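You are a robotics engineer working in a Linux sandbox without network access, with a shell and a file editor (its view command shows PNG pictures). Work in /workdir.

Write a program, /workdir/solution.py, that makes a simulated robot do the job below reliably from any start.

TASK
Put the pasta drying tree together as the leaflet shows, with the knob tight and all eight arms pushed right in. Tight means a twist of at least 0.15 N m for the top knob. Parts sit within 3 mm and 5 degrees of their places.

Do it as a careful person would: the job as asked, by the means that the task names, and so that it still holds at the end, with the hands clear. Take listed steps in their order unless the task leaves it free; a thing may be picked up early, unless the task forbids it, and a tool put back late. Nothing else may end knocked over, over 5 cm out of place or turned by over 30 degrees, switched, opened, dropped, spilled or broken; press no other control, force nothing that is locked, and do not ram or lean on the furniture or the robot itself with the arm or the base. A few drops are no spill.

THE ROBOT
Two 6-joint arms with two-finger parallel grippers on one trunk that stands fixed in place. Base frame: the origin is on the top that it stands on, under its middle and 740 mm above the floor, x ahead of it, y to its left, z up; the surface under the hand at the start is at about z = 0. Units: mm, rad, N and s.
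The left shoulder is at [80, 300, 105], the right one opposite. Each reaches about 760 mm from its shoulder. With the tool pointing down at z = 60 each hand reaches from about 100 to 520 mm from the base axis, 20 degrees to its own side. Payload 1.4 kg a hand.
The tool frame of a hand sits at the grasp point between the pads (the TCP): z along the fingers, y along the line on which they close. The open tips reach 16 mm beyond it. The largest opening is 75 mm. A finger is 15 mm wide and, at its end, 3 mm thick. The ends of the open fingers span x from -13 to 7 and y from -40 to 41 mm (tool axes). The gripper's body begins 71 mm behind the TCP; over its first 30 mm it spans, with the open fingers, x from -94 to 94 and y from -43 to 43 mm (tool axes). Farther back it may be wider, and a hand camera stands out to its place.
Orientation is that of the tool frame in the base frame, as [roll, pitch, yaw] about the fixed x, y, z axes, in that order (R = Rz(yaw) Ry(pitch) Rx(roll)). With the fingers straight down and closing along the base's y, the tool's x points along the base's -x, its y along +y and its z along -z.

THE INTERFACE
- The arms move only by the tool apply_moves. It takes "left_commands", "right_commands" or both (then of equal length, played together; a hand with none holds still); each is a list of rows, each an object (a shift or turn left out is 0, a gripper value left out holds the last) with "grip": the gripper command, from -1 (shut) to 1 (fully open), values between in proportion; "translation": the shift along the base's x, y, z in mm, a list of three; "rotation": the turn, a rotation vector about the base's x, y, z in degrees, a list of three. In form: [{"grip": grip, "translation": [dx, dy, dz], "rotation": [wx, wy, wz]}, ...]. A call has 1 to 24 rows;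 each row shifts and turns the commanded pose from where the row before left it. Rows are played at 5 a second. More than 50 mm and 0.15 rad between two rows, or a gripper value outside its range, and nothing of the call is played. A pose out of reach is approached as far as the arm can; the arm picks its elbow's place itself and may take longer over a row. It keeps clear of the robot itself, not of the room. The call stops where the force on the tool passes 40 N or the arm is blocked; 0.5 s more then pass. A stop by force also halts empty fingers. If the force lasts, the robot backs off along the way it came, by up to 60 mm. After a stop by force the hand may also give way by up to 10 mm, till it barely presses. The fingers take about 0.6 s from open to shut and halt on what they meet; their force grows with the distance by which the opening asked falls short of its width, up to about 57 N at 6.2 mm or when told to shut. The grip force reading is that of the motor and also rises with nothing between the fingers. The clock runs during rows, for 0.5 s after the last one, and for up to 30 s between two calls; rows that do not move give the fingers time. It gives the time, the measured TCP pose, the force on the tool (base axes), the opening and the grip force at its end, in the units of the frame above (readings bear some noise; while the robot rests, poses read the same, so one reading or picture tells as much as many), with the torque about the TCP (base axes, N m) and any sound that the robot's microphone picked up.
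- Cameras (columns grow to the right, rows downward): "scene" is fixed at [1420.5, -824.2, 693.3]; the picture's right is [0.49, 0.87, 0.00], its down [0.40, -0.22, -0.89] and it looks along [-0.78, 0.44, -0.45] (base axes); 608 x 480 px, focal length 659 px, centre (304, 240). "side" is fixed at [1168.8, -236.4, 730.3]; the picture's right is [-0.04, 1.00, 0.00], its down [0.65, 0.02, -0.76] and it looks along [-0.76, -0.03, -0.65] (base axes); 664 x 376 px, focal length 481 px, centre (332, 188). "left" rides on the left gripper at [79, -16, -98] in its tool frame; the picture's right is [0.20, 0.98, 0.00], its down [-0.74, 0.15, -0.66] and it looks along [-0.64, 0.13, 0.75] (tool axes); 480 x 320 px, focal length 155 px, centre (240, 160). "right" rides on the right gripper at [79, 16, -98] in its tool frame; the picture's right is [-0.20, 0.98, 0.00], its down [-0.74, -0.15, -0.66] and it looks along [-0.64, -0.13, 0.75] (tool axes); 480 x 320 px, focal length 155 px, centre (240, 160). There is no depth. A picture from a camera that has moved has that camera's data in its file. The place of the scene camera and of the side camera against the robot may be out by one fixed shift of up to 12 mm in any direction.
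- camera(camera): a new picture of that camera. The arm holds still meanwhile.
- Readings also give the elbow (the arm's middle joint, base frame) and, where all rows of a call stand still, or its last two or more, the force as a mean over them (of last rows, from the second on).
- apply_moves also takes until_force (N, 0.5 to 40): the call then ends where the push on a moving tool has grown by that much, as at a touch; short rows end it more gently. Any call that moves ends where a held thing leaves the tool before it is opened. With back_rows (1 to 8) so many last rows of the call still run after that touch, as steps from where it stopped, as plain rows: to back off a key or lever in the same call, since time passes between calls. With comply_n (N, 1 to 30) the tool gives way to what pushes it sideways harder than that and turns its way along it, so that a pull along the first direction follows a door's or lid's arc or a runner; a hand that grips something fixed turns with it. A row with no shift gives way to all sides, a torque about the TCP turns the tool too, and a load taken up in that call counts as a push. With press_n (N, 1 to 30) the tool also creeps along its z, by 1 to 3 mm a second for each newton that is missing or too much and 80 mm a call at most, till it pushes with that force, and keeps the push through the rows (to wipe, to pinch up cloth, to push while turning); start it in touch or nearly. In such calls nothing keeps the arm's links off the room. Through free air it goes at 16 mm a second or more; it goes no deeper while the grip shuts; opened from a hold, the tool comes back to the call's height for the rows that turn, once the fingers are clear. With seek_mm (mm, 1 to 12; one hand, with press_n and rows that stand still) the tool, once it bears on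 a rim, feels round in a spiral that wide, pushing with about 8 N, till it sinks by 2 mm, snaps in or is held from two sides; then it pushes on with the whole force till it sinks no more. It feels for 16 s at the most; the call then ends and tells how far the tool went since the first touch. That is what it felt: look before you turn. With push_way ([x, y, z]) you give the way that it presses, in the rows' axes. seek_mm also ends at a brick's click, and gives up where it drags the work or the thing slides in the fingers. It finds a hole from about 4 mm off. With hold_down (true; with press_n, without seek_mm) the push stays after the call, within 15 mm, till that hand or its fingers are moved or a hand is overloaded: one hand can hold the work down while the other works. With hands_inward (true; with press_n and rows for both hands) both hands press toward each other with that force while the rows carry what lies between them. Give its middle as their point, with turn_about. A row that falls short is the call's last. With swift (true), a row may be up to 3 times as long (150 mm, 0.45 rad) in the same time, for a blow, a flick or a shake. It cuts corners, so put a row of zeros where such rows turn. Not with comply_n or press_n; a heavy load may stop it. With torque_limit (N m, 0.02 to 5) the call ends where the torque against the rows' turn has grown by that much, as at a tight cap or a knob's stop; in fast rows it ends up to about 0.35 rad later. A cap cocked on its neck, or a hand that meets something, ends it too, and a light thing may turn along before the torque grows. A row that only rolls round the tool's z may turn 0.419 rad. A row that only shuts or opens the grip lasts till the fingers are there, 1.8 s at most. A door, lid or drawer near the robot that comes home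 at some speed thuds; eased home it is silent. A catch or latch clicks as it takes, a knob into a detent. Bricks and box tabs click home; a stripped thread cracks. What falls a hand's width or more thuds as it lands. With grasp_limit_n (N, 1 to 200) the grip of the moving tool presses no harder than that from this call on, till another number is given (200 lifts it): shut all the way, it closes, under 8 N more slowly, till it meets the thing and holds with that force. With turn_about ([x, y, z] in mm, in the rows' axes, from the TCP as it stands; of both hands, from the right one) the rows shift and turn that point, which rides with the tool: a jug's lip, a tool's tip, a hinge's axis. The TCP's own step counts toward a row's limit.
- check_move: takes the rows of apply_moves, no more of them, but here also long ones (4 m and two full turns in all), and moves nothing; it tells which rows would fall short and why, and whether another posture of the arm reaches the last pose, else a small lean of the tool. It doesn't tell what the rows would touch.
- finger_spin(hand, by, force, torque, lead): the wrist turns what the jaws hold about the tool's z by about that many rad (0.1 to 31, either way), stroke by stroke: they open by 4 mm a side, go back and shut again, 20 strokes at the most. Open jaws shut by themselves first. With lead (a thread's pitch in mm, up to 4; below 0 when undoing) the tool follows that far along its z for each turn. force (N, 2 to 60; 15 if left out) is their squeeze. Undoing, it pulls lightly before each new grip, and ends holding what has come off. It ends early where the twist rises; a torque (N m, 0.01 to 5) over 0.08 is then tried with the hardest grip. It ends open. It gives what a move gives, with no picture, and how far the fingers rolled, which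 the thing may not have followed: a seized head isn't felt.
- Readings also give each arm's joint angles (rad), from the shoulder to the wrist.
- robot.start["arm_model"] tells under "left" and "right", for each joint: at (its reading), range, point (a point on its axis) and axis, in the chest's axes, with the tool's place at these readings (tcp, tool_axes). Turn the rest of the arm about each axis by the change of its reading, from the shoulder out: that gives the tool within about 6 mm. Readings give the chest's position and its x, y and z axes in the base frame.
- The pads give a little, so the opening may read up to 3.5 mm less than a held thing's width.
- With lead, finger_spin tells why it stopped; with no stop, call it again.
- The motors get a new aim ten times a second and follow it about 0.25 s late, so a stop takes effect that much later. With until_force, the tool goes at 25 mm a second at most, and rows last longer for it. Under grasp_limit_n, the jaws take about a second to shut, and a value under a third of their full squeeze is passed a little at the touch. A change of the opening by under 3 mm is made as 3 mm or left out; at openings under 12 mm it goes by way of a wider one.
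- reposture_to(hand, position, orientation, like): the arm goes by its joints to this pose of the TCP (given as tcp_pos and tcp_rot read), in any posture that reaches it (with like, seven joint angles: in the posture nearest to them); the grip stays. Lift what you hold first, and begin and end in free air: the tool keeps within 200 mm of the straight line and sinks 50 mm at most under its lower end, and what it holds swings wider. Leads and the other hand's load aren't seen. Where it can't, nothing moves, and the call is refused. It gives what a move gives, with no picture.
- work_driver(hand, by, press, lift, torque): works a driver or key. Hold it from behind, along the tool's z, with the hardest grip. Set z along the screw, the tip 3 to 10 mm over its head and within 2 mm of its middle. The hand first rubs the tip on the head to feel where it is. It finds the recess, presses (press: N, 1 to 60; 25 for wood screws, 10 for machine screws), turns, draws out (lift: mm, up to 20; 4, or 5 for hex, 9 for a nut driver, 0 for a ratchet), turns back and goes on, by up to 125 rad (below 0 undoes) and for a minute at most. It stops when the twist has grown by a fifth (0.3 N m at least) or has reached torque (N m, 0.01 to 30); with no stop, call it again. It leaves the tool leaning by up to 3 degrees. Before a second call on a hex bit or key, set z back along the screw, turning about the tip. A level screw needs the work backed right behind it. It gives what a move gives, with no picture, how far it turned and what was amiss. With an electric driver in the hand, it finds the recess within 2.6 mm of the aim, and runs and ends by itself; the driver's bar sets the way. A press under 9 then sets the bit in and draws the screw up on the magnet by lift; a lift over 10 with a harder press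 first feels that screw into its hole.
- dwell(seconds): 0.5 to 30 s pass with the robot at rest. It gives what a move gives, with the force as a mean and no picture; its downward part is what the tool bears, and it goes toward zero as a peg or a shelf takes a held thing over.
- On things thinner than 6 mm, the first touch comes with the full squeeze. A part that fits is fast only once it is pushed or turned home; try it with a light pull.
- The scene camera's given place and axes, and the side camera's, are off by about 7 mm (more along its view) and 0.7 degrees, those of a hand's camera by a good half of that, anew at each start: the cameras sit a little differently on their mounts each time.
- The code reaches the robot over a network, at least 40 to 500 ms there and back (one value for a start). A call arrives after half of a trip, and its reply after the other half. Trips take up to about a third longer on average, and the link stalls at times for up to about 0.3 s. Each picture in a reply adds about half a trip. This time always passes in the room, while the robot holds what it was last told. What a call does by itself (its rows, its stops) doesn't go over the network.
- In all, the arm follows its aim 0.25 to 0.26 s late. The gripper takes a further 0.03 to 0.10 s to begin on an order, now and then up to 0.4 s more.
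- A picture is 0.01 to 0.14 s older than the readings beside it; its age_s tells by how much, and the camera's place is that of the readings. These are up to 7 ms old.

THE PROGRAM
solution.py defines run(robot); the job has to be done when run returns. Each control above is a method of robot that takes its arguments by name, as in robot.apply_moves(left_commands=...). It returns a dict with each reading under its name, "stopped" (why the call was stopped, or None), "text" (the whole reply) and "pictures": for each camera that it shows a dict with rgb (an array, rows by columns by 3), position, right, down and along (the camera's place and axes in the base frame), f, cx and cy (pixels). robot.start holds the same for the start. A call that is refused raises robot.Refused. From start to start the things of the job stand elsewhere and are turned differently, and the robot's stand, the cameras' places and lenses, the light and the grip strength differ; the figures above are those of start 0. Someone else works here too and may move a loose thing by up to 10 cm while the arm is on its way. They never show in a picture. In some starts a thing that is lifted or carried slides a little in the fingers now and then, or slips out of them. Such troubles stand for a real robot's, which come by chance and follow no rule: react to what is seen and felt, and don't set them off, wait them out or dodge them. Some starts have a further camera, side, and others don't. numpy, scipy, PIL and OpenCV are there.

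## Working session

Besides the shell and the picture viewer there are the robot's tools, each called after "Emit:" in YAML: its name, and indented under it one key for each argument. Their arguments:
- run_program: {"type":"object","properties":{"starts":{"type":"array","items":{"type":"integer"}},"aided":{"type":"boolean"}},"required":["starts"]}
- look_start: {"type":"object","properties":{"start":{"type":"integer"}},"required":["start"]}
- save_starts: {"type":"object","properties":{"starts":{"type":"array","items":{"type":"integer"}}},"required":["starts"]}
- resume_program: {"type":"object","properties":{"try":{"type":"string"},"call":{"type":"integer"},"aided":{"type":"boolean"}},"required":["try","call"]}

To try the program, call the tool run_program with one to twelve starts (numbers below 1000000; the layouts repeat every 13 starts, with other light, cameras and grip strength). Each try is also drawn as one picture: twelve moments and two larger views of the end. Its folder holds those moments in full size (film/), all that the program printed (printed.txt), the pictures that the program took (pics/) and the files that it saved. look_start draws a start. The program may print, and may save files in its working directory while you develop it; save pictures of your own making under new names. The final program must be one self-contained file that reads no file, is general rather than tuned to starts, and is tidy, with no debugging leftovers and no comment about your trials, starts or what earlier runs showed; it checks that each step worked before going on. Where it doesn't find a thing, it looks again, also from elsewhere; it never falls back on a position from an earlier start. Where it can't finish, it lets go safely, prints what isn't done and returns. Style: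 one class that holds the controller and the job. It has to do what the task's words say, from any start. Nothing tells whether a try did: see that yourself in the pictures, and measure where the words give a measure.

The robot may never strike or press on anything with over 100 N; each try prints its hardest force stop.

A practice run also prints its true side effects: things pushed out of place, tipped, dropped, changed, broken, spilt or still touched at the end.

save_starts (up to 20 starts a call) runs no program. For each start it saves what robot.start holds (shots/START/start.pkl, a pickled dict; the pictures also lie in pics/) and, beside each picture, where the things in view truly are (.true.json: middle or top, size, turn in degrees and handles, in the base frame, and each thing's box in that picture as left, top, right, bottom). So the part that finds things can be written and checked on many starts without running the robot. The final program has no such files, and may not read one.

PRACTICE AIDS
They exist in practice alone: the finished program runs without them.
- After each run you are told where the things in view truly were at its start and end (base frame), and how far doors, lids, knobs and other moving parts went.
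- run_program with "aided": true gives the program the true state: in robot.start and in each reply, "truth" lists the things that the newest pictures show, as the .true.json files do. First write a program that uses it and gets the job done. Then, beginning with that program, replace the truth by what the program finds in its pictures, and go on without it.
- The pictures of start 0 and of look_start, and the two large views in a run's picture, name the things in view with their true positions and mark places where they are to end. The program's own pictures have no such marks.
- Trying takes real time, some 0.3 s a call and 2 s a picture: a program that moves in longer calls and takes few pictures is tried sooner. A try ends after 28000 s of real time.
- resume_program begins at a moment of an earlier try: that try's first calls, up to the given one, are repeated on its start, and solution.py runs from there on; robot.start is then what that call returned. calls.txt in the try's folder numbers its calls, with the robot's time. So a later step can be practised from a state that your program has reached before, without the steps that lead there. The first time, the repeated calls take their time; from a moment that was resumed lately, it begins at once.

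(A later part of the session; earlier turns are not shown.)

View /workdir/tmp/ortho.png

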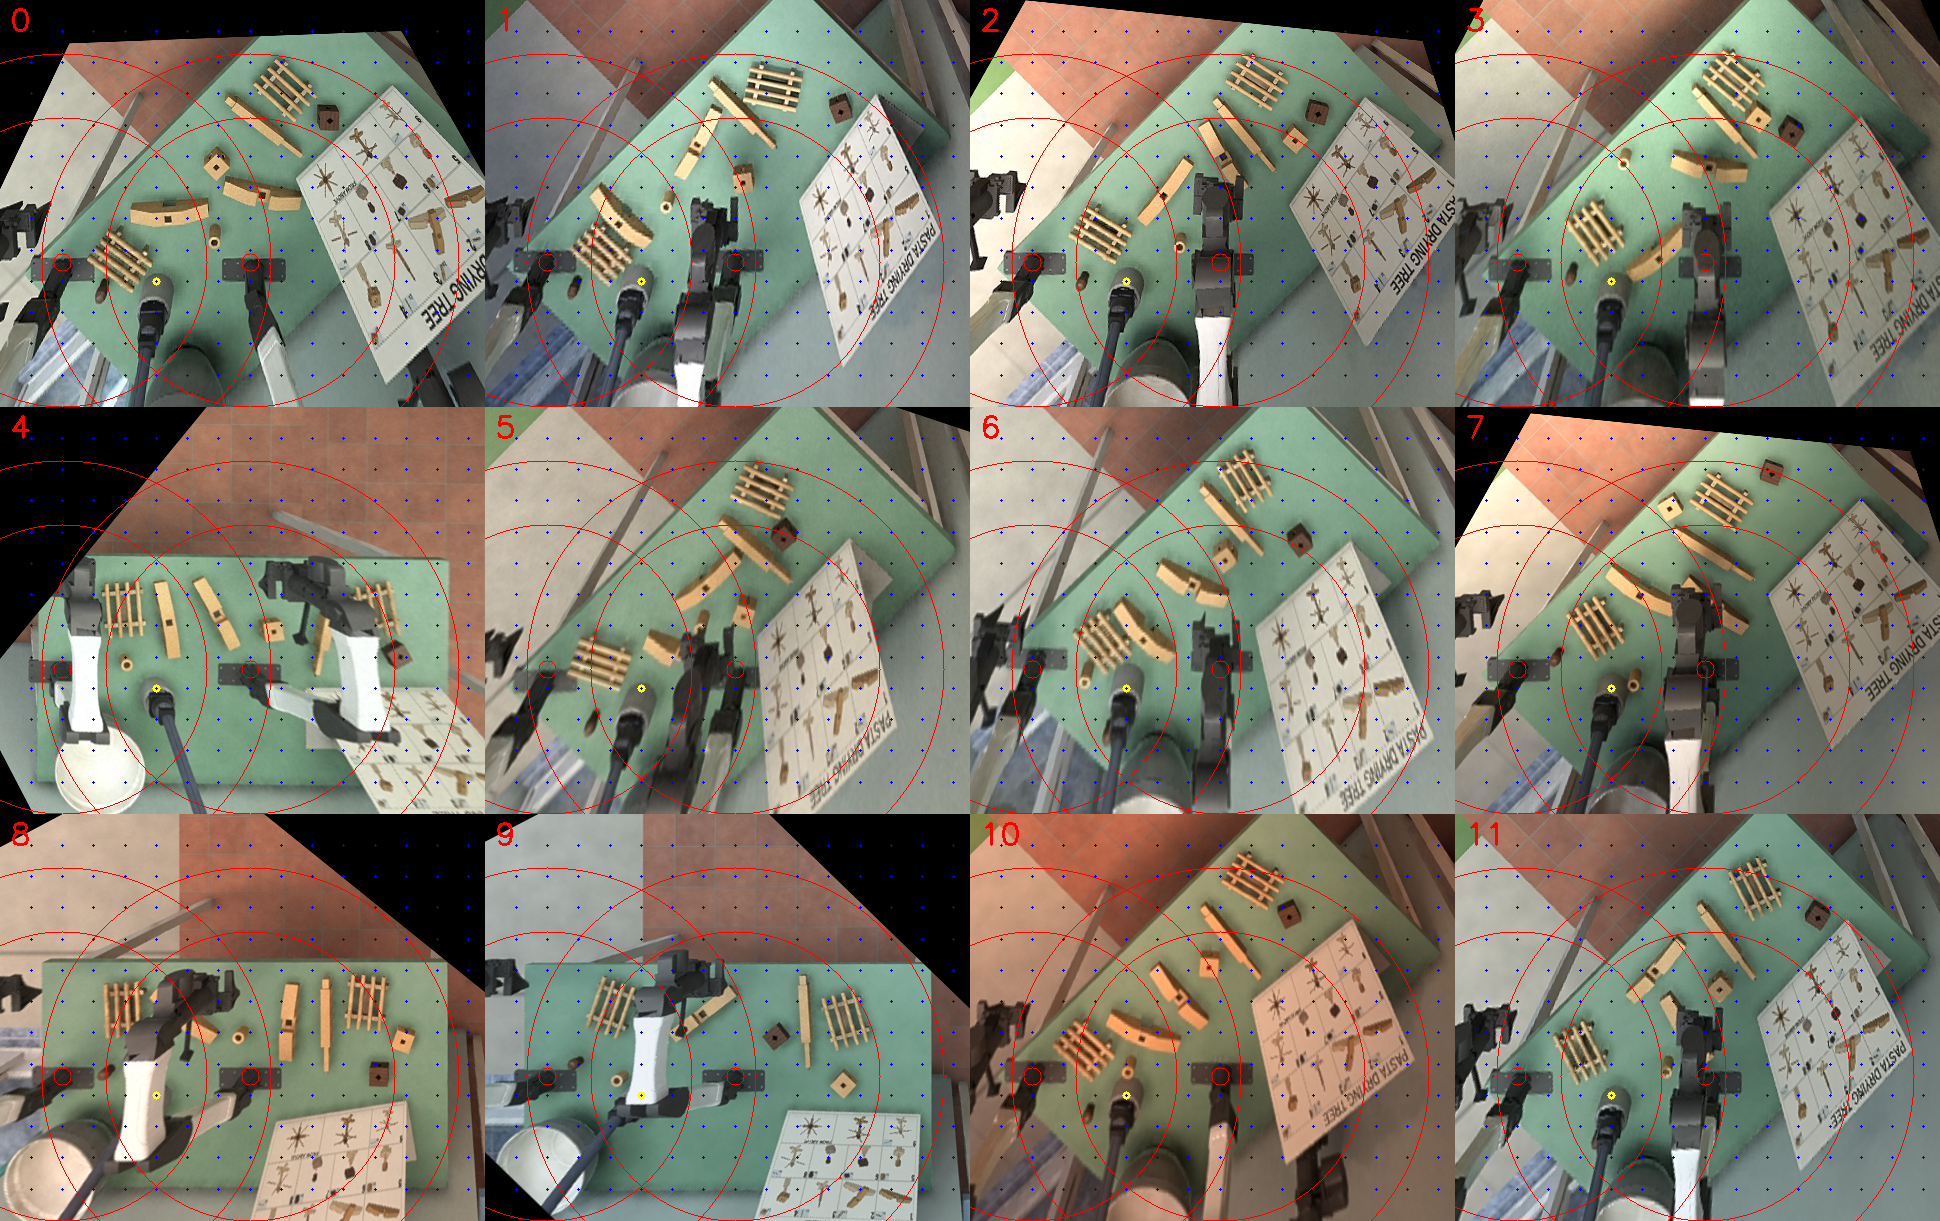

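```bash
cd /workdir; mkdir -p src; cat > tmp/armgeo.py <<'E'
import pickle,numpy as np
for s in (0,1,4,10,25):
  d=pickle.load(open(f'shots/{s}/start.pkl','rb'))
  for h in ('left','right'):
    m=d['arm_model'][h]; P=np.array(m['point']); A=np.array(m['axis']); q=m['at']; R=np.array(m['tool_axes']).T
    tcp=np.array(m['tcp'])
    up=P[3]-P[1]; fo=P[4]-P[3]
    print(s,h,'up %.1f %.4f'%(np.linalg.norm(up),np.arctan2(np.hypot(*up[:2]),up[2])-q[1]),'fo %.1f %.4f'%(np.linalg.norm(fo),np.arctan2(np.hypot(*fo[:2]),fo[2])-q[1]-q[3]),
      'w1 %.1f'%np.linalg.norm(np.cross(P[5]-P[4],A[5])),'p6',np.round(R.T@(P[6]-tcp),1),'w2 %.1f'%(np.linalg.norm(np.cross(P[6]-P[5],A[5]))),np.round(R.T@A[6],3), np.round(tcp+[0,0,105]-d[h+'_tcp_pos'],1))
E
python3 tmp/armgeo.py
cat > solution.py <<'E'
import numpy as np, time, pickle, os
def run(robot):
    print(os.getcwd(), os.listdir('.'), [a for a in dir(robot) if not a.startswith('_')])
    def show(tag,r):
        print('##',tag,list(r.get('pictures',{})),'stopped',r['stopped'],'t',r['time'],r['right_tcp_pos'],r['right_tcp_rot'],r['right_ft_force'],r['right_joint angles'])
    s=robot.start; print(s.keys()); print(s.get('truth'))
    show('start',s)
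    t=time.time()
    r=robot.apply_moves(right_commands=[{'translation':[0,0,10]}]*4); show('up40',r); print(r['text'],r.keys(),time.time()-t)
    for i in range(3):
        t=time.time();r=robot.apply_moves(right_commands=[{'translation':[0,0,0]}]); show('zero',r); print(time.time()-t)
    for i in range(5):
        r=robot.apply_moves(right_commands=[{'translation':[0,1,0]}]); show('y+1',r)
    for i in range(5):
        r=robot.apply_moves(right_commands=[{'translation':[0,-1,0]}]); show('y-1',r)
    for i in range(4):
        r=robot.apply_moves(right_commands=[{'translation':[0,0,-2]}]); show('z-2',r)
    t=time.time(); r=robot.camera(camera='right'); print(r['text'],r.keys(),time.time()-t)
    t=time.time(); r=robot.check_move(right_commands=[{'translation':[0,0,100]}]); print(r['text'],r.keys(),time.time()-t)
    t=time.time(); r=robot.dwell(seconds=0.5); print(r['text'],r.keys(),time.time()-t)
    t=time.time(); r=robot.reposture_to(hand='right',position=[350,-200,150],orientation=[3.14,0,3.14]); show('repo',r);print(r['text'],time.time()-t)
E
```

```text
0 left up 264.0 -0.0001 fo 252.3 -0.2402 w1 74.0 p6 [-4.400e+01 -1.000e-01 -1.309e+02] w2 35.3 [-0. -0. -1.] [ 0.  -0.1 -0.1]
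0 right up 264.0 -0.0001 fo 252.3 -0.2399 w1 74.0 p6 [-4.39e+01 -1.00e-01 -1.31e+02] w2 35.2 [-0.  0.  1.] [ 0.  -0.2  0. ]
1 left up 264.0 -0.0001 fo 252.3 -0.2399 w1 74.0 p6 [-4.390e+01  1.000e-01 -1.311e+02] w2 35.3 [-0. -0. -1.] [0. 0. 0.]
1 right up 264.0 -0.0002 fo 252.3 -0.2400 w1 73.9 p6 [ -44.1   -0.  -131. ] w2 35.3 [ 0. -0.  1.] [ 0.1  0.  -0.1]
4 left up 264.0 -0.0000 fo 252.2 -0.2401 w1 73.9 p6 [-4.40e+01 -1.00e-01 -1.31e+02] w2 35.4 [ 0. -0. -1.] [0.  0.1 0. ]
4 right up 264.0 -0.0001 fo 252.3 -0.2399 w1 74.0 p6 [-4.400e+01 -1.000e-01 -1.311e+02] w2 35.2 [-0. -0.  1.] [ 0.2 -0.2  0.1]
10 left up 264.0 -0.0001 fo 252.2 -0.2400 w1 73.9 p6 [ -44.    0. -131.] w2 35.4 [ 0. -0. -1.] [-0.1 -0.4 -0.2]
10 right up 264.0 0.0334 fo 252.2 -0.2401 w1 74.0 p6 [ -43.9   -0.  -131. ] w2 35.3 [-0. -0.  1.] [0.  0.1 0. ]
25 left up 264.0 -0.0002 fo 252.3 -0.2403 w1 74.1 p6 [-4.400e+01 -1.000e-01 -1.311e+02] w2 35.2 [ 0. -0. -1.] [-0.2  0.1  0. ]
25 right up 264.1 -0.0000 fo 252.2 -0.2403 w1 74.1 p6 [ -44.1    0.  -131.1] w2 35.2 [0. 0. 1.] [-0.1  0.   0. ]
```

Emit:
run_program:
  starts: [1]
  aided: true

```text
start 1: the program ran to its end; ended at 18 s after 22 calls; force stops 0; side effects: none; picture: runs/003_start1/film.png
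truly, at the start (base frame, mm): lower cross foot middle [453.0, -194.0, 15.0], turned -29.0 degrees; upper cross foot middle [218.0, 49.0, 15.0], turned -135.0 degrees; pasta tree post middle [546.0, -340.0, 14.0], turned 134.0 degrees; pale hub middle [341.0, -339.0, 13.0], turned -82.0 degrees; drying arm middle [675.0, -442.0, 18.0], turned 168.0 degrees; drying arm middle [644.0, -435.0, 18.0], turned 168.0 degrees; drying arm middle [613.0, -429.0, 18.0], turned 168.0 degrees; drying arm middle [581.0, -422.0, 18.0], turned 168.0 degrees; dark hub middle [563.0, -647.0, 13.0], turned -68.0 degrees; drying arm middle [144.0, 76.0, 18.0], turned 137.0 degrees; drying arm middle [121.0, 98.0, 18.0], turned 137.0 degrees; drying arm middle [98.0, 120.0, 18.0], turned 137.0 degrees; drying arm middle [74.0, 142.0, 18.0], turned 137.0 degrees; spacer collar middle [271.0, -99.0, 15.0], turned -134.0 degrees; top knob middle [1.0, 196.0, 18.0], turned 59.0 degrees; dowel rest middle [629.0, -432.0, 8.0], turned -102.0 degrees
truly, at the end (base frame, mm): lower cross foot middle [453.0, -194.0, 15.0], turned -29.0 degrees; upper cross foot middle [218.0, 49.0, 15.0], turned -135.0 degrees; pasta tree post middle [546.0, -340.0, 14.0], turned 134.0 degrees; pale hub middle [341.0, -339.0, 13.0], turned -82.0 degrees; drying arm middle [675.0, -442.0, 18.0], turned 168.0 degrees; drying arm middle [644.0, -435.0, 18.0], turned 168.0 degrees; drying arm middle [613.0, -429.0, 18.0], turned 168.0 degrees; drying arm middle [581.0, -422.0, 18.0], turned 168.0 degrees; dark hub middle [563.0, -647.0, 13.0], turned -68.0 degrees; drying arm middle [144.0, 76.0, 18.0], turned 137.0 degrees; drying arm middle [121.0, 98.0, 18.0], turned 137.0 degrees; drying arm middle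 [98.0, 120.0, 18.0], turned 137.0 degrees; drying arm middle [74.0, 142.0, 18.0], turned 137.0 degrees; spacer collar middle [271.0, -99.0, 15.0], turned -134.0 degrees; top knob middle [1.0, 196.0, 18.0], turned 59.0 degrees; dowel rest middle [110.0, 108.0, 8.0], turned -133.0 degrees
.559, 0.016]
taken dict_keys(['stopped', 'text', 'taken', 'truth', 'pictures']) 0.478778600692749
right hand would fall short: row 1 (row 1: joint 4 at its end (1 is at the shoulder); short by 91.0 mm and 0.0 rad; no clear posture reaches the last pose from here; it does with the tool turned by [0.367, -0.367, 0.0] rad about the base axes) dict_keys(['stopped', 'text', 'right hand would fall short', 'truth', 'pictures']) 0.17520666122436523
time: 17.3
left_tcp_pos: [397.7, 294.6, 120.4]
left_tcp_rot: [-3.131, -0.002, -3.138]
left_ft_force: [-0.1, 1.1, -0.8]
left_mean force: [0.26, 0.1, -0.13]
left_moment: [-0.01, 0.0, -0.03]
left_gripper_width: 75.0
left_grasp_force: 0.1
left_joint angles: [0.009, 0.431, 0.0, 1.318, 1.395, 1.56, 0.012]
left_elbow: [190.0, 299.1, 345.0]
right_tcp_pos: [396.7, -293.2, 148.0]
right_tcp_rot: [3.129, 0.001, 3.138]
right_ft_force: [1.8, 1.0, 1.9]
right_mean force: [2.48, -0.17, 2.15]
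right_moment: [0.0, 0.06, -0.05]
right_gripper_width: 75.0
right_grasp_force: 0.0
right_joint angles: [0.012, 0.44, 0.0, 1.194, 1.506, 1.559, 0.016]
right_elbow: [191.8, -298.0, 344.0]
chest position: [0.1, 0.1, 104.8]
chest axes: [[1.0, 0.0, 0.0], [0.0, 1.0, 0.0], [0.0, 0.0, 1.0]] dict_keys(['stopped', 'text', 'time', 'left_tcp_pos', 'left_tcp_rot', 'left_ft_force', 'left_mean force', 'left_moment', 'left_gripper_width', 'left_grasp_force', 'left_joint angles', 'left_elbow', 'right_tcp_pos', 'right_tcp_rot', 'right_ft_force', 'right_mean force', 'right_moment', 'right_gripper_width', 'right_grasp_force', 'right_joint angles', 'right_elbow', 'chest position', 'chest axes', 'truth', 'pictures']) 0.6051521301269531
## repo [] stopped None t 18.3 [351.0, -200.9, 149.7] [3.133, -0.016, -3.096] [3.0, 1.8, 3.0] [0.288, 0.319, 0.0, 1.358, 1.477, 1.559, 0.241]
time: 18.3
left_tcp_pos: [397.7, 294.6, 120.4]
left_tcp_rot: [-3.131, -0.002, -3.138]
left_ft_force: [0.3, -0.1, 0.3]
left_moment: [-0.02, 0.0, 0.0]
left_gripper_width: 75.0
left_grasp_force: 0.1
left_joint angles: [0.009, 0.431, 0.0, 1.318, 1.395, 1.56, 0.012]
left_elbow: [190.0, 299.1, 345.0]
right_tcp_pos: [351.0, -200.9, 149.7]
right_tcp_rot: [3.133, -0.016, -3.096]
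right_ft_force: [3.0, 1.8, 3.0]
right_moment: [-0.07, -0.03, 0.05]
right_gripper_width: 75.0
right_grasp_force: 0.1
right_joint angles: [0.288, 0.319, 0.0, 1.358, 1.477, 1.559, 0.241]
right_elbow: [159.1, -271.2, 356.0]
chest position: [0.1, 0.1, 104.8]
chest axes: [[1.0, 0.0, 0.0], [0.0, 1.0, 0.0], [0.0, 0.0, 1.0]] 0.6242175102233887
```

```bash
cd /workdir; ls -R runs | head -60; head -c 9000 runs/003_start1/printed.txt | cut -c1-900 | grep -v '^left_\|^chest'; head -5 runs/003_start1/calls.txt
```

```text
runs:
003_start1

runs/003_start1:
calls.txt
film
film.png
pics
printed.txt
solution.py

runs/003_start1/film:
00_0s.png
01_0s.png
02_6s.png
03_6s.png
04_6s.png
05_11s.png
06_11s.png
07_16s.png
08_16s.png
09_16s.png
10_18s.png
11_18s.png

runs/003_start1/pics:
000_left.json
000_left.png
000_right.json
000_right.png
000_scene.json
000_scene.png
000_side.json
000_side.png
022_right.json
022_right.png
/workdir/runs/003_start1 ['.link', 'solution.py', 'printed.txt', 'pics'] ['Refused', 'start']
dict_keys(['stopped', 'text', 'time', 'left_tcp_pos', 'left_tcp_rot', 'left_ft_force', 'left_moment', 'left_gripper_width', 'left_grasp_force', 'left_joint angles', 'left_elbow', 'right_tcp_pos', 'right_tcp_rot', 'right_ft_force', 'right_moment', 'right_gripper_width', 'right_grasp_force', 'right_joint angles', 'right_elbow', 'chest position', 'chest axes', 'truth', 'pictures', 'arm_model'])
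[{'name': 'lower cross foot', 'centre': [453.0, -194.0, 15.0], 'size': [240.0, 40.0, 30.0], 'yaw': -29.0, 'tilt': 0, 'foot_top_z': [0.0, 30.0]}, {'name': 'upper cross foot', 'centre': [218.0, 49.0, 15.0], 'size': [240.0, 40.0, 30.0], 'yaw': -135.0, 'tilt': 0, 'foot_top_z': [0.0, 30.0]}, {'name': 'pasta tree post', 'centre': [546.0, -340.0, 14.0], 'size': [28.0, 28.0, 300.0], 'yaw': 134.0, 'tilt': 90, 'foot_top_z': [0.0, 28.0]}, {'name': 'pale hub', 'centre': [341.0, -339.0, 13.0], 'size': [58.0, 58.0, 26.0], 'yaw': -82.0, 'tilt': 0, 'foot_top_z': [0.0, 26.0]}, {'name': 'drying arm', 'centre': [675.0, -442.0, 18.0], 'size': [12.0, 12.0, 170.0], 'yaw': 168.0, 'tilt': 90, 'foot_top_z': [11.0, 25.0]}, {'name': 'drying arm', 'centre': [644.0, -435.0, 18.0], 'size': [12.0, 12.0, 170.0], 'yaw': 168.0, 'tilt': 90, 'foot_top_z': [11.0, 25.0]}, {'name': 'drying arm', 'centre': [613.0, -429.0, 18.0
## start ['scene', 'right', 'left', 'side'] stopped None t 0.0 [397.6, -293.7, 126.5] [3.129, -0.007, 3.14] [-0.6, 0.8, -0.9] [0.01, 0.438, 0.0, 1.285, 1.426, 1.559, 0.012]
## up40 [] stopped None t 1.2 [397.6, -293.2, 151.4] [3.128, 0.007, 3.14] [-5.2, 0.0, -2.7] [0.012, 0.44, 0.0, 1.182, 1.513, 1.557, 0.012]
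time: 1.2
right_tcp_pos: [397.6, -293.2, 151.4]
right_tcp_rot: [3.128, 0.007, 3.14]
right_ft_force: [-5.2, 0.0, -2.7]
right_moment: [0.01, -0.05, 0.0]
right_gripper_width: 75.0
right_grasp_force: 0.1
right_joint angles: [0.012, 0.44, 0.0, 1.182, 1.513, 1.557, 0.012]
right_elbow: [191.8, -298.0, 344.0]
right hand out of reach, approached as far as the arm can: row 3 (row 3: joint 4 at its end (1 is at the shoulder); short by 4.0 mm and 0.0 rad)
right joints allow a turn about the tool's z of: [2.094, -2.094]
## zero [] stopped None t 2.0 [396.0, -293.3, 151.7] [3.129, 0.0, 3.14] [-4.5, 0.0, -2.8] [0.012, 0.44, 0.0, 1.18, 1.522, 1.559, 0.012]
0.4667549133300781
## zero [] stopped None t 2.9 [396.0, -293.3, 151.7] [3.129, 0.0, 3.14] [-4.4, -0.1, -2.8] [0.012, 0.44, 0.0, 1.18, 1.522, 1.559, 0.012]
0.4831840991973877
## zero [] stopped None t 3.8 [396.1, -293.3, 151.7] [3.128, 0.0, 3.14] [-3.9, 0.2, -2.9] [0.012, 0.44, 0.0, 1.18, 1.522, 1.559, 0.012]
0.46604228019714355
## y+1 [] stopped None t 4.7 [395.8, -293.1, 151.9] [3.129, 0.0, -3.142] [-5.3, 0.5, -2.1] [0.012, 0.44, 0.0, 1.18, 1.524, 1.559, 0.012]
## y+1 [] stopped None t 5.5 [395.8, -292.4, 152.0] [3.128, 0.0, -3.14] [-4.6, 0.4, -2.1] [0.014, 0.44, 0.0, 1.18, 1.524, 1.557, 0.014]
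## y+1 [] stopped None t 6.4 [395.7, -292.3, 152.1] [3.128, 0.0, -3.14] [-4.9, -0.1, -2.4] [0.014, 0.44, 0.0, 1.18, 1.524, 1.557, 0.014]
## y+1 [] stopped None t 7.2 [395.9, -292.0, 152.0] [3.128, 0.0, -3.14] [-4.4, -1.3, -3.0] [0.016, 0.44, 0.0, 1.178, 1.524, 1.557, 0.014]
## y+1 [] stopped None t 8.1 [396.0, -291.8, 152.1] [3.128, 0.0, 3.141] [-2.2, -1.2, -1.4] [0.016, 0.44, 0.0, 1.178, 1.522, 1.557, 0.016]
## y-1 [] stopped None t 8.9 [396.0, -291.8, 152.1] [3.128, 0.0, 3.141] [-2.5, -0.3, -1.2] [0.016, 0.44, 0.0, 1.178, 1.524, 1.557, 0.016]
## y-1 [] stopped None t 9.9 [396.0, -291.8, 152.1] [3.128, 0.0, 3.141] [-4.0, -0.1, -1.8] [0.016, 0.44, 0.0, 1.178, 1.524, 1.557, 0.016]
## y-1 [] stopped None t 10.8 [396.1, -292.1, 152.1] [3.128, 0.0, 3.14] [-4.1, 0.2, -1.6] [0.016, 0.44, 0.0, 1.178, 1.524, 1.557, 0.016]
## y-1 [] stopped None t 11.6 [396.1, -292.3, 152.2] [3.128, 0.0, 3.14] [-2.9, -0.5, -2.7] [0.014, 0.44, 0.0, 1.178, 1.524, 1.557, 0.016]
## y-1 [] stopped None t 12.4 [396.0, -292.9, 152.1] [3.13, 0.002, 3.138] [-1.9, -0.5, -2.3] [0.012, 0.44, 0.0, 1.178, 1.524, 1.559, 0.016]
## z-2 [] stopped None t 13.3 [396.1, -293.2, 152.1] [3.13, 0.002, 3.138] [-3.0, 0.0, -1.1] [0.012, 0.44, 0.0, 1.178, 1.522, 1.559, 0.016]
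## z-2 [] stopped None t 14.1 [396.4, -293.3, 152.0] [3.128, 0.003, 3.138] [1.9, 0.1, 0.9] [0.01, 0.44, 0.0, 1.178, 1.52, 1.559, 0.016]
## z-2 [] stopped None t 15.0 [396.4, -293.0, 150.8] [3.129, 0.0, 3.138] [2.0, 0.0, 1.5] [0.012, 0.44, 0.0, 1.183, 1.518, 1.559, 0.016]
## z-2 [] stopped None t 15.8 [396.3, -293.2, 148.2] [3.129, 0.0, 3.138] [1.2, 0.0, 2.6] [0.012, 0.44, 0.0, 1.194, 1.508, 1.559, 0.016]
taken dict_keys(['stopped', 'text', 'taken', 'truth', 'pictures']) 0.478778600692749
right hand would fall short: row 1 (row 1: joint 4 at its end (1 is at the shoulder); short by 91.0 mm and 0.0 rad; no clear posture reaches the last pose from here; it does with the tool turned by [0.367, -0.367, 0.0] rad about the base axes) dict_keys(['stopped', 'text', 'right hand would fall short', 'truth', 'pictures']) 0.17520666122436523
time: 17.3
right_tcp_pos: [396.7, -293.2, 148.0]
right_tcp_rot: [3.129, 0.001, 3.138]
right_ft_force: [1.8, 1.0, 1.9]
right_mean force: [2.48, -0.17, 2.15]
right_moment: [0.0, 0.06, -0.05]
right_gripper_width: 75.0
right_grasp_force: 0.0
right_joint angles: [0.012, 0.44, 0.0, 1.194, 1.506, 1.559, 0.016]
right_elbow: [191.8, -298.0, 344.0]
## repo [] stopped None t 18.3 [351.0, -200.9, 149.7] [3.133, -0.016, -3.096] [3.0, 1.8, 3.0] [0.288, 0.319, 0.0, 1.358, 1.477, 1.559, 0.241]
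time: 18.3
right_tcp_pos: [351.0, -200.9, 149.7]
right_tcp_rot: [3.133, -0.016, -3.096]
right_ft_force: [3.0, 1
1 1.2 s apply_moves
2 2.0 s apply_moves
3 2.9 s apply_moves
4 3.8 s apply_moves
5 4.7 s apply_moves
```

```bash
cd /workdir
cat > src/kin.py <<'E'
import numpy as np
from scipy.spatial.transform import Rotation

EX, EY, EZ = np.eye(3)
DEG = np.pi / 180


def unit(v):
    v = np.asarray(v, float)
    return v / (np.linalg.norm(v, axis=-1, keepdims=True) + 1e-12)


def wrap(a, period=2 * np.pi):
    return (a + period / 2) % period - period / 2


def rot(v):
    """Rotation matrix of a rotation vector."""
    x, y, z = v
    a = (x * x + y * y + z * z) ** 0.5
    if a < 1e-12:
        return np.eye(3)
    k = np.array([[0, -z, y], [z, 0, -x], [-y, x, 0]]) / a
    return np.eye(3) + np.sin(a) * k + (1 - np.cos(a)) * k @ k


def rotvec(R):
    return Rotation.from_matrix(R).as_rotvec()


def rx(a):
    c, s = np.cos(a), np.sin(a)
    return np.array([[1, 0, 0], [0, c, -s], [0, s, c]])


def ry(a):
    c, s = np.cos(a), np.sin(a)
    return np.array([[c, 0, s], [0, 1, 0], [-s, 0, c]])


def rz(a):
    c, s = np.cos(a), np.sin(a)
    return np.array([[c, -s, 0], [s, c, 0], [0, 0, 1]])


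def pose(R=None, p=(0, 0, 0)):
    T = np.eye(4)
    if R is not None:
        T[:3, :3] = R
    T[:3, 3] = p
    return T


def shift(x=0.0, y=0.0, z=0.0):
    return pose(None, (x, y, z))


def inv(T):
    return pose(T[:3, :3].T, -T[:3, :3].T @ T[:3, 3])


def apply(T, points):
    return np.asarray(points, float) @ T[:3, :3].T + T[:3, 3]


def yaw_of(T):
    return np.arctan2(T[1, 0] - T[0, 1], T[0, 0] + T[1, 1])


def blend(A, B, s):
    """The pose a share s of the way from A to B."""
    turn = rotvec(B[:3, :3] @ A[:3, :3].T)
    return pose(rot(turn * s) @ A[:3, :3], A[:3, 3] + s * (B[:3, 3] - A[:3, 3]))


def gap(A, B):
    """Distance and angle between two poses."""
    c = (np.trace(A[:3, :3].T @ B[:3, :3]) - 1) / 2
    return np.linalg.norm(A[:3, 3] - B[:3, 3]), np.arccos(np.clip(c, -1, 1))


# Arm geometry. Joints: azimuth, shoulder, elbow, wrist pitch, wrist yaw, roll.
BASE = {'left': np.array([60.0, 300.0, 0.0]), 'right': np.array([60.0, -300.0, 0.0])}
SHOULDER = np.array([20.0, 0.0, 105.0])
UPPER, FORE, FORE_BEND, WRIST = 264.0, 252.25, 0.2401, 74.0
TOOL = np.array([44.0, 0.0, 166.3])
Q_LOW = np.array([-2.58, -1.53, 0.30, -1.535, -1.53, -2.059])
Q_HIGH = np.array([2.58, 2.05, 3.05, 1.535, 1.53, 2.059])


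def chain(hand, q):
    """Shoulder, elbow, wrist pitch and wrist yaw points, and the tool pose."""
    turn = rz(q[0])
    angles = np.array([q[1], q[1] + q[2] - FORE_BEND, q[1] + q[2] + q[3]])
    links = np.array([UPPER, FORE, WRIST])[:, None] * np.stack([np.sin(angles), 0 * angles, np.cos(angles)], 1)
    points = BASE[hand] + np.cumsum(np.vstack([SHOULDER, links]), 0) @ turn.T
    R = turn @ ry(angles[2]) @ rx(q[4]) @ rz(q[5])
    return points, pose(R, points[3] + R @ TOOL)


def fk(hand, q):
    return chain(hand, q)[1]


def ik(hand, T):
    """Joint angles for a tool pose (limits not applied), or None if it is too far."""
    R = T[:3, :3]
    w = T[:3, 3] - R @ TOOL - BASE[hand]
    azimuth = np.arctan2(w[1], w[0])
    L = rz(-azimuth) @ R
    pitch = np.arctan2(L[0, 2], L[2, 2]) % (2 * np.pi)
    r = np.hypot(w[0], w[1]) - SHOULDER[0] - WRIST * np.sin(pitch)
    z = w[2] - SHOULDER[2] - WRIST * np.cos(pitch)
    c = (r * r + z * z - UPPER ** 2 - FORE ** 2) / (2 * UPPER * FORE)
    if abs(c) > 1:
        return None
    bend = np.arccos(c)
    shoulder = np.arctan2(r, z) - np.arctan2(FORE * np.sin(bend), UPPER + FORE * np.cos(bend))
    elbow = bend + FORE_BEND
    return np.array([azimuth, shoulder, elbow, wrap(pitch - shoulder - elbow),
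                     np.arcsin(np.clip(-L[1, 2], -1, 1)), np.arctan2(L[1, 0], L[1, 1])])


def margin(q):
    """How far the joints are from their nearest limit."""
    return -1.0 if q is None else float(np.min(np.minimum(q - Q_LOW, Q_HIGH - q)))


def jacobian(hand, q):
    """Tool shift and turn per joint, in base axes."""
    points, T = chain(hand, q)
    side = rz(q[0]) @ EY
    axes = np.array([EZ, side, side, side, rz(q[0]) @ ry(q[1] + q[2] + q[3]) @ EX, T[:3, 2]])
    on_axis = np.array([BASE[hand], points[0], points[1], points[2], points[3], points[3]])
    return np.vstack([np.cross(axes, T[:3, 3] - on_axis).T, axes.T])


def read_pose(reply, hand):
    return pose(Rotation.from_euler('xyz', reply[hand + '_tcp_rot']).as_matrix(), reply[hand + '_tcp_pos'])
E
cat > tmp/t1.py <<'E'
import sys; sys.path.insert(0,'src')
from kin import *
import pickle
for s in (0,1,10):
  d=pickle.load(open(f'shots/{s}/start.pkl','rb'))
  for h in ('left','right'):
    T=read_pose(d,h); q=ik(h,T); print(np.round(q,3),d['arm_model'][h]['at'],np.round(gap(fk(h,q),T),4))
    p=d['pictures'][h]; C=pose(np.stack([p['right'],p['down'],p['along']],1),p['position']); M=inv(T)@C; print(np.round(M[:3].ravel(),3), p['f'])
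E
python3 tmp/t1.py
```

```text
[-0.008  0.429  1.327  1.39   0.011 -0.014] [0.00873, 0.42987, 0.0, 1.32715, 1.38981, 1.5605, 0.01326] [0. 0.]
[ 2.0200e-01 -7.3900e-01 -6.4300e-01  7.8278e+01  9.7900e-01  1.5100e-01
  1.3400e-01 -1.5512e+01 -1.0000e-03 -6.5600e-01  7.5400e-01 -9.8751e+01] 154.9
[-1.078  0.359  1.401  1.389  0.012 -1.083] [-1.07809, 0.36024, 0.0, 1.39975, 1.38998, 1.58266, -1.08245] [0. 0.]
[-2.0400e-01 -7.3900e-01 -6.4200e-01  7.9281e+01  9.7900e-01 -1.5500e-01
 -1.3300e-01  1.6191e+01 -1.0000e-03 -6.5600e-01  7.5500e-01 -9.7274e+01] 154.9
[-0.009  0.432  1.316  1.395  0.011 -0.012] [0.00855, 0.4311, 0.0, 1.31737, 1.39434, 1.5605, 0.01239] [0. 0.]
[  0.205  -0.738  -0.643  79.156   0.979   0.154   0.134 -17.064   0.
  -0.657   0.754 -98.767] 154.9
[ 0.011  0.438  1.284  1.427 -0.013  0.012] [0.01065, 0.43825, 0.0, 1.28439, 1.42541, 1.55788, 0.01274] [0. 0.]
[ -0.202  -0.738  -0.643  77.907   0.979  -0.152  -0.133  16.102   0.
  -0.657   0.754 -97.162] 154.9
[-0.007  0.432  1.327  1.385  0.012 -0.011] [0.00785, 0.4311, 0.0, 1.32854, 1.38335, 1.5584, 0.01169] [0. 0.]
[ 2.0600e-01 -7.3700e-01 -6.4400e-01  7.8750e+01  9.7900e-01  1.5700e-01
  1.3300e-01 -1.5759e+01  3.0000e-03 -6.5700e-01  7.5300e-01 -9.8367e+01] 154.9
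[-1.149 -0.016  1.853  1.304 -0.014 -1.135] [-1.14878, -0.01676, 0.0, 1.85424, 1.30394, 1.55718, -1.13551] [0. 0.]
[-1.9900e-01 -7.3900e-01 -6.4400e-01  7.9176e+01  9.8000e-01 -1.4900e-01
 -1.3200e-01  1.6374e+01  2.0000e-03 -6.5800e-01  7.5300e-01 -9.7647e+01] 154.9
```

```bash
cd /workdir; cat > src/dev.py <<'E'
import pickle, time

class Dev:
    def __init__(self, robot):
        self.robot = robot; self.last = robot.start; self.log = []; self.shots = []
        self.cmd = {h: read_pose(robot.start, h) for h in BASE}
        self.truth = robot.start.get('truth')
    def call(self, name, **kw):
        r = getattr(self.robot, name)(**kw)
        if 'time' in r: self.last = r
        if r.get('truth'): self.truth = r['truth']
        self.log.append((name, kw, {k: v for k, v in r.items() if k != 'pictures'}, {h: self.cmd[h].copy() for h in BASE}))
        if r.get('stopped'): print('STOPPED', name, r['stopped'])
        extra = [l for l in r['text'].split('\n') if not l.startswith(('left_', 'right_', 'time', 'chest', 'taken')) and 'joints allow' not in l]
        if extra: print('  |', name, extra)
        return r
    def tool(self, h): return read_pose(self.last, h)
    def q(self, h): return ik(h, self.tool(h))
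    def force(self, h): return np.array(self.last.get(h + '_mean force', self.last[h + '_ft_force']))
    def play(self, h, poses, grip=None, **kw):
        r = None
        for i in range(0, len(poses), 24):
            rows = []
            for T in poses[i:i + 24]:
                row = {'translation': (T[:3, 3] - self.cmd[h][:3, 3]).tolist(), 'rotation': (rotvec(T[:3, :3] @ self.cmd[h][:3, :3].T) / DEG).tolist()}
                if grip is not None: row['grip'] = grip
                rows.append(row); self.cmd[h] = T
            r = self.call('apply_moves', **{h + '_commands': rows}, **kw)
            if r['stopped']: self.cmd[h] = self.tool(h); break
        return r
    def line(self, h, T, step=30, **kw):
        d, a = gap(self.cmd[h], T); n = int(max(1, np.ceil(d / step), np.ceil(a / (0.14*step/40))))
        A = self.cmd[h]
        return self.play(h, [blend(A, T, (i + 1) / n) for i in range(n)], **kw)
    def joint(self, h, *Ts, **kw):
        out = []; q0 = ik(h, self.cmd[h])
        for T in Ts:
            q1 = ik(h, T)
            n = 1
            while True:
                P = [fk(h, q0 + (q1 - q0) * i / n) for i in range(n + 1)]
                g = np.array([gap(a, b) for a, b in zip(P, P[1:])])
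                if g[:, 0].max() < 40 and g[:, 1].max() < 0.14: break
                n += 1
            out += P[1:]; q0 = q1
        return self.play(h, out, **kw)
    def settle(self, h, T, n=2):
        for i in range(n):
            M = self.tool(h); C = self.cmd[h]
            self.line(h, pose(T[:3, :3] @ M[:3, :3].T @ C[:3, :3], C[:3, 3] + T[:3, 3] - M[:3, 3]))
    def look(self, cam, tag=''):
        r = self.call('camera', camera=cam)
        p = r['pictures'][cam]
        self.shots.append(dict(p, cam=cam, tag=tag, truth=r.get('truth'), reading={k: v for k, v in self.last.items() if k not in ('pictures', 'truth', 'text', 'arm_model')}, cmd={h: self.cmd[h].copy() for h in BASE}, n=len(self.log)))
        return p
    def grip(self, h, g, n=1, **kw):
        return self.call('apply_moves', **{h + '_commands': [{'grip': g}] * n}, **kw)
    def thing(self, name):
        return [t for t in self.truth if t['name'] == name]
    def save(self):
        pickle.dump({'log': self.log, 'shots': self.shots, 'start': self.robot.start}, open('log.pkl', 'wb'))

def aim(h, p, tilt, roll=0.0, side=0.0):
    """tool at p, leaning outward by tilt"""
    az = np.arctan2(p[1] - BASE[h][1], p[0] - BASE[h][0])
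    return pose(rz(az + side) @ ry(np.pi - tilt) @ rz(roll), p)
E
cat > src/e1.py <<'E'
def run(robot):
    d = Dev(robot)
    try:
        T0 = {t['name']: t for t in robot.start['truth']}
        plan = {'right': [('lower cross foot', 0), ('pale hub', 0), ('pasta tree post', -110), ('pasta tree post', 120), ('drying arm', 0), ('dark hub', 0)],
                'left': [('top knob', 0), ('spacer collar', 0), ('upper cross foot', 0)]}
        for h, items in plan.items():
            for name, along in items:
                t = T0[name]; c = np.array(t['centre']); a = (t['yaw'] - 90) * DEG
                c = c + along * np.array([np.cos(a), np.sin(a), 0]); c[2] = 0
                out = unit(c - BASE[h])
                for tilt, roll, back, z in [(0, 0, -60, 60), (0, 60, -30, 60), (0, -60, -30, 60), (20, 0, 0, 65), (35, 0, 20, 70), (10, 100, 0, 70), (10, -100, 0, 70)]:
                    T = aim(h, c + [0, 0, z], tilt * DEG, roll * DEG)
                    xh = T[:3, 0].copy(); xh[2] = 0
                    T[:3, 3] += unit(xh) * back
                    if margin(ik(h, T)) < 0.03: print('skip', name, tilt, roll); continue
                    d.joint(h, T); d.look(h, name)
                    print(name, tilt, roll, np.round(d.tool(h)[:3, 3] - T[:3, 3], 1), np.round((d.q(h) - ik(h, T)) / DEG, 2), d.force(h))
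                d.joint(h, aim(h, c + [0, 0, 130], 20 * DEG))
            d.look('scene'); d.look('side')
    finally:
        d.save()
E
cat > mk.sh <<'E'
#!/bin/bash
cd /workdir/src; cat $(for f in "$@"; do echo $f.py; done) > ../solution.py; python3 -m py_compile ../solution.py
E
chmod +x mk.sh; ./mk.sh kin dev e1
```

```text
(no output)
```

Emit:
run_program:
  starts: [4]
  aided: true

```text
start 4: the program ran to its end; ended at 219 s after 137 calls; force stops 0; side effects: none; picture: runs/004_start4/film.png
truly, at the start (base frame, mm): lower cross foot middle [258.0, -188.0, 15.0], turned 29.0 degrees; upper cross foot middle [237.0, -33.0, 15.0], turned -169.0 degrees; pasta tree post middle [213.0, -524.0, 14.0], turned 80.0 degrees; pale hub middle [210.0, -359.0, 13.0], turned -81.0 degrees; drying arm middle [286.0, -733.0, 18.0], turned 102.0 degrees; drying arm middle [280.0, -701.0, 18.0], turned 102.0 degrees; drying arm middle [273.0, -670.0, 18.0], turned 102.0 degrees; drying arm middle [266.0, -639.0, 18.0], turned 102.0 degrees; dark hub middle [138.0, -751.0, 13.0], turned -150.0 degrees; drying arm middle [276.0, 57.0, 18.0], turned 95.0 degrees; drying arm middle [273.0, 89.0, 18.0], turned 95.0 degrees; drying arm middle [270.0, 121.0, 18.0], turned 95.0 degrees; drying arm middle [267.0, 153.0, 18.0], turned 95.0 degrees; spacer collar middle [104.0, 97.0, 15.0], turned 165.0 degrees; top knob middle [311.0, 218.0, 18.0], turned 149.0 degrees; dowel rest middle [272.0, 104.0, 8.0], turned -175.0 degrees
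truly, at the end (base frame, mm): lower cross foot middle [258.0, -188.0, 15.0], turned 29.0 degrees; upper cross foot middle [235.0, -32.0, 15.0], turned -169.0 degrees; pasta tree post middle [213.0, -524.0, 14.0], turned 80.0 degrees; pale hub middle [210.0, -359.0, 13.0], turned -81.0 degrees; drying arm middle [286.0, -733.0, 18.0], turned 102.0 degrees; drying arm middle [280.0, -701.0, 18.0], turned 102.0 degrees; drying arm middle [273.0, -670.0, 18.0], turned 102.0 degrees; drying arm middle [266.0, -639.0, 18.0], turned 102.0 degrees; dark hub middle [138.0, -751.0, 13.0], turned -150.0 degrees; drying arm middle [276.0, 56.0, 18.0], turned 95.0 degrees; drying arm middle [273.0, 89.0, 18.0], turned 95.0 degrees; drying arm middle [270.0, 121.0, 18.0], turned 95.0 degrees; drying arm middle [267.0, 153.0, 18.0], turned 95.0 degrees; spacer collar middle [104.0, 97.0, 15.0], turned 165.0 degrees; top knob middle [311.0, 218.0, 18.0], turned 149.0 degrees; dowel rest middle [272.0, 104.0, 8.0], turned -175.0 degrees
5 0 [-5.1  1.1 -0.7] [ 0.31  0.86 -1.16  2.58  0.54 -0.37] [0.  0.1 0.9]
top knob 10 100 [-2.1  1.2 -4.1] [ 0.5  -0.67  1.42 -1.57  0.75 -2.16] [-2.3  1.6 -2.3]
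top knob 10 -100 [-3.2  0.7 -3.3] [-0.49 -0.19  0.69 -0.53 -0.84  2.23] [-2.7 -0.9 -1.1]
spacer collar 0 0 [-0.1  5.  -0.1] [ 0.38 -1.41  1.62 -0.61  0.38  0.4 ] [-0.1  4.5 -2.4]
  | apply_moves ["left hand out of reach, approached as far as the arm can: row 5 (row 5: the arm would meet the robot's body; short by 5.0 mm and 0.122 rad)"]
spacer collar 0 60 [ 16.5 -20.1   0.3] [  8.     7.33  -7.64   0.33   0.39 -24.37] [ 1.  -1.7  0.5]
spacer collar 0 -60 [ 16.4 -20.1   2.1] [  3.81   1.23  -1.66   0.19   0.27 -24.76] [ 1.1 -2.   0.3]
spacer collar 20 0 [ 17.2 -15.2   2.6] [  9.92   5.05  -3.54   0.05   2.56 -24.38] [ 1.3 -2.4  1.8]
spacer collar 35 0 [ 16.4 -11.    1.1] [ 13.66   6.33  -2.27  -1.46   6.57 -20.54] [-1.7  0.4  2.8]
  | apply_moves ["left hand out of reach, approached as far as the arm can: row 3 (row 3: the arm would meet the robot's body; short by 2.0 mm and 0.07 rad)"]
spacer collar 10 100 [15.4  7.6 -4.7] [ 25.55 -11.05   8.05 -17.29   9.36 -90.87] [ 0.3  1.1 -2.4]
  | apply_moves ['left hand out of reach, approached as far as the arm can: row 14 (row 14: joint 6 at its end (1 is at the shoulder); short by 3.0 mm and 0.14 rad)']
  | apply_moves ['left hand out of reach, approached as far as the arm can: row 1 (row 1: joint 6 at its end (1 is at the shoulder); short by 5.0 mm and 0.122 rad)']
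spacer collar 10 -100 [  6.   54.4 -12.9] [-14.4  -13.72   8.16   9.84 -21.7  -31.29] [-0.5  0.8 -2.3]
  | apply_moves ["left hand out of reach, approached as far as the arm can: row 13 (row 13: the arm would meet the robot's body; short by 4.0 mm and 0.07 rad)"]
upper cross foot 0 0 [ -2.8  63.  -12.3] [  5.85 -34.88  58.65 -41.89   0.41 -13.95] [-2.7  4.1 -1.3]
upper cross foot 0 60 [ 21.3  48.5 -10.9] [ 13.34 -18.01  27.9  -23.3   13.85 -12.12] [ 3.9 -2.2  2.3]
upper cross foot 0 -60 [  3.2  51.6 -12.3] [ -1.1  -21.94  33.25 -23.29 -15.78 -17.02] [-3.2  3.8 -0.7]
upper cross foot 20 0 [  5.9  56.6 -16.6] [  8.5  -22.14  33.77 -28.94   1.84 -15.84] [ 0.9 -2.8  1.2]
upper cross foot 35 0 [  2.8  60.4 -21.7] [ 10.91 -19.62  29.86 -25.46   5.81 -14.06] [ 0.4 -2.   1. ]
upper cross foot 10 100 [  6.6  52.6 -10.8] [15.9  -5.14  6.95  0.72 22.73 -6.19] [-2.4  3.1 -2.3]
upper cross foot 10 -100 [  7.2  54.9 -11.3] [-4.430e+00 -9.240e+00  1.240e+01 -1.000e-02 -1.993e+01 -2.297e+01] [-1.5  3.4 -1.5]
```

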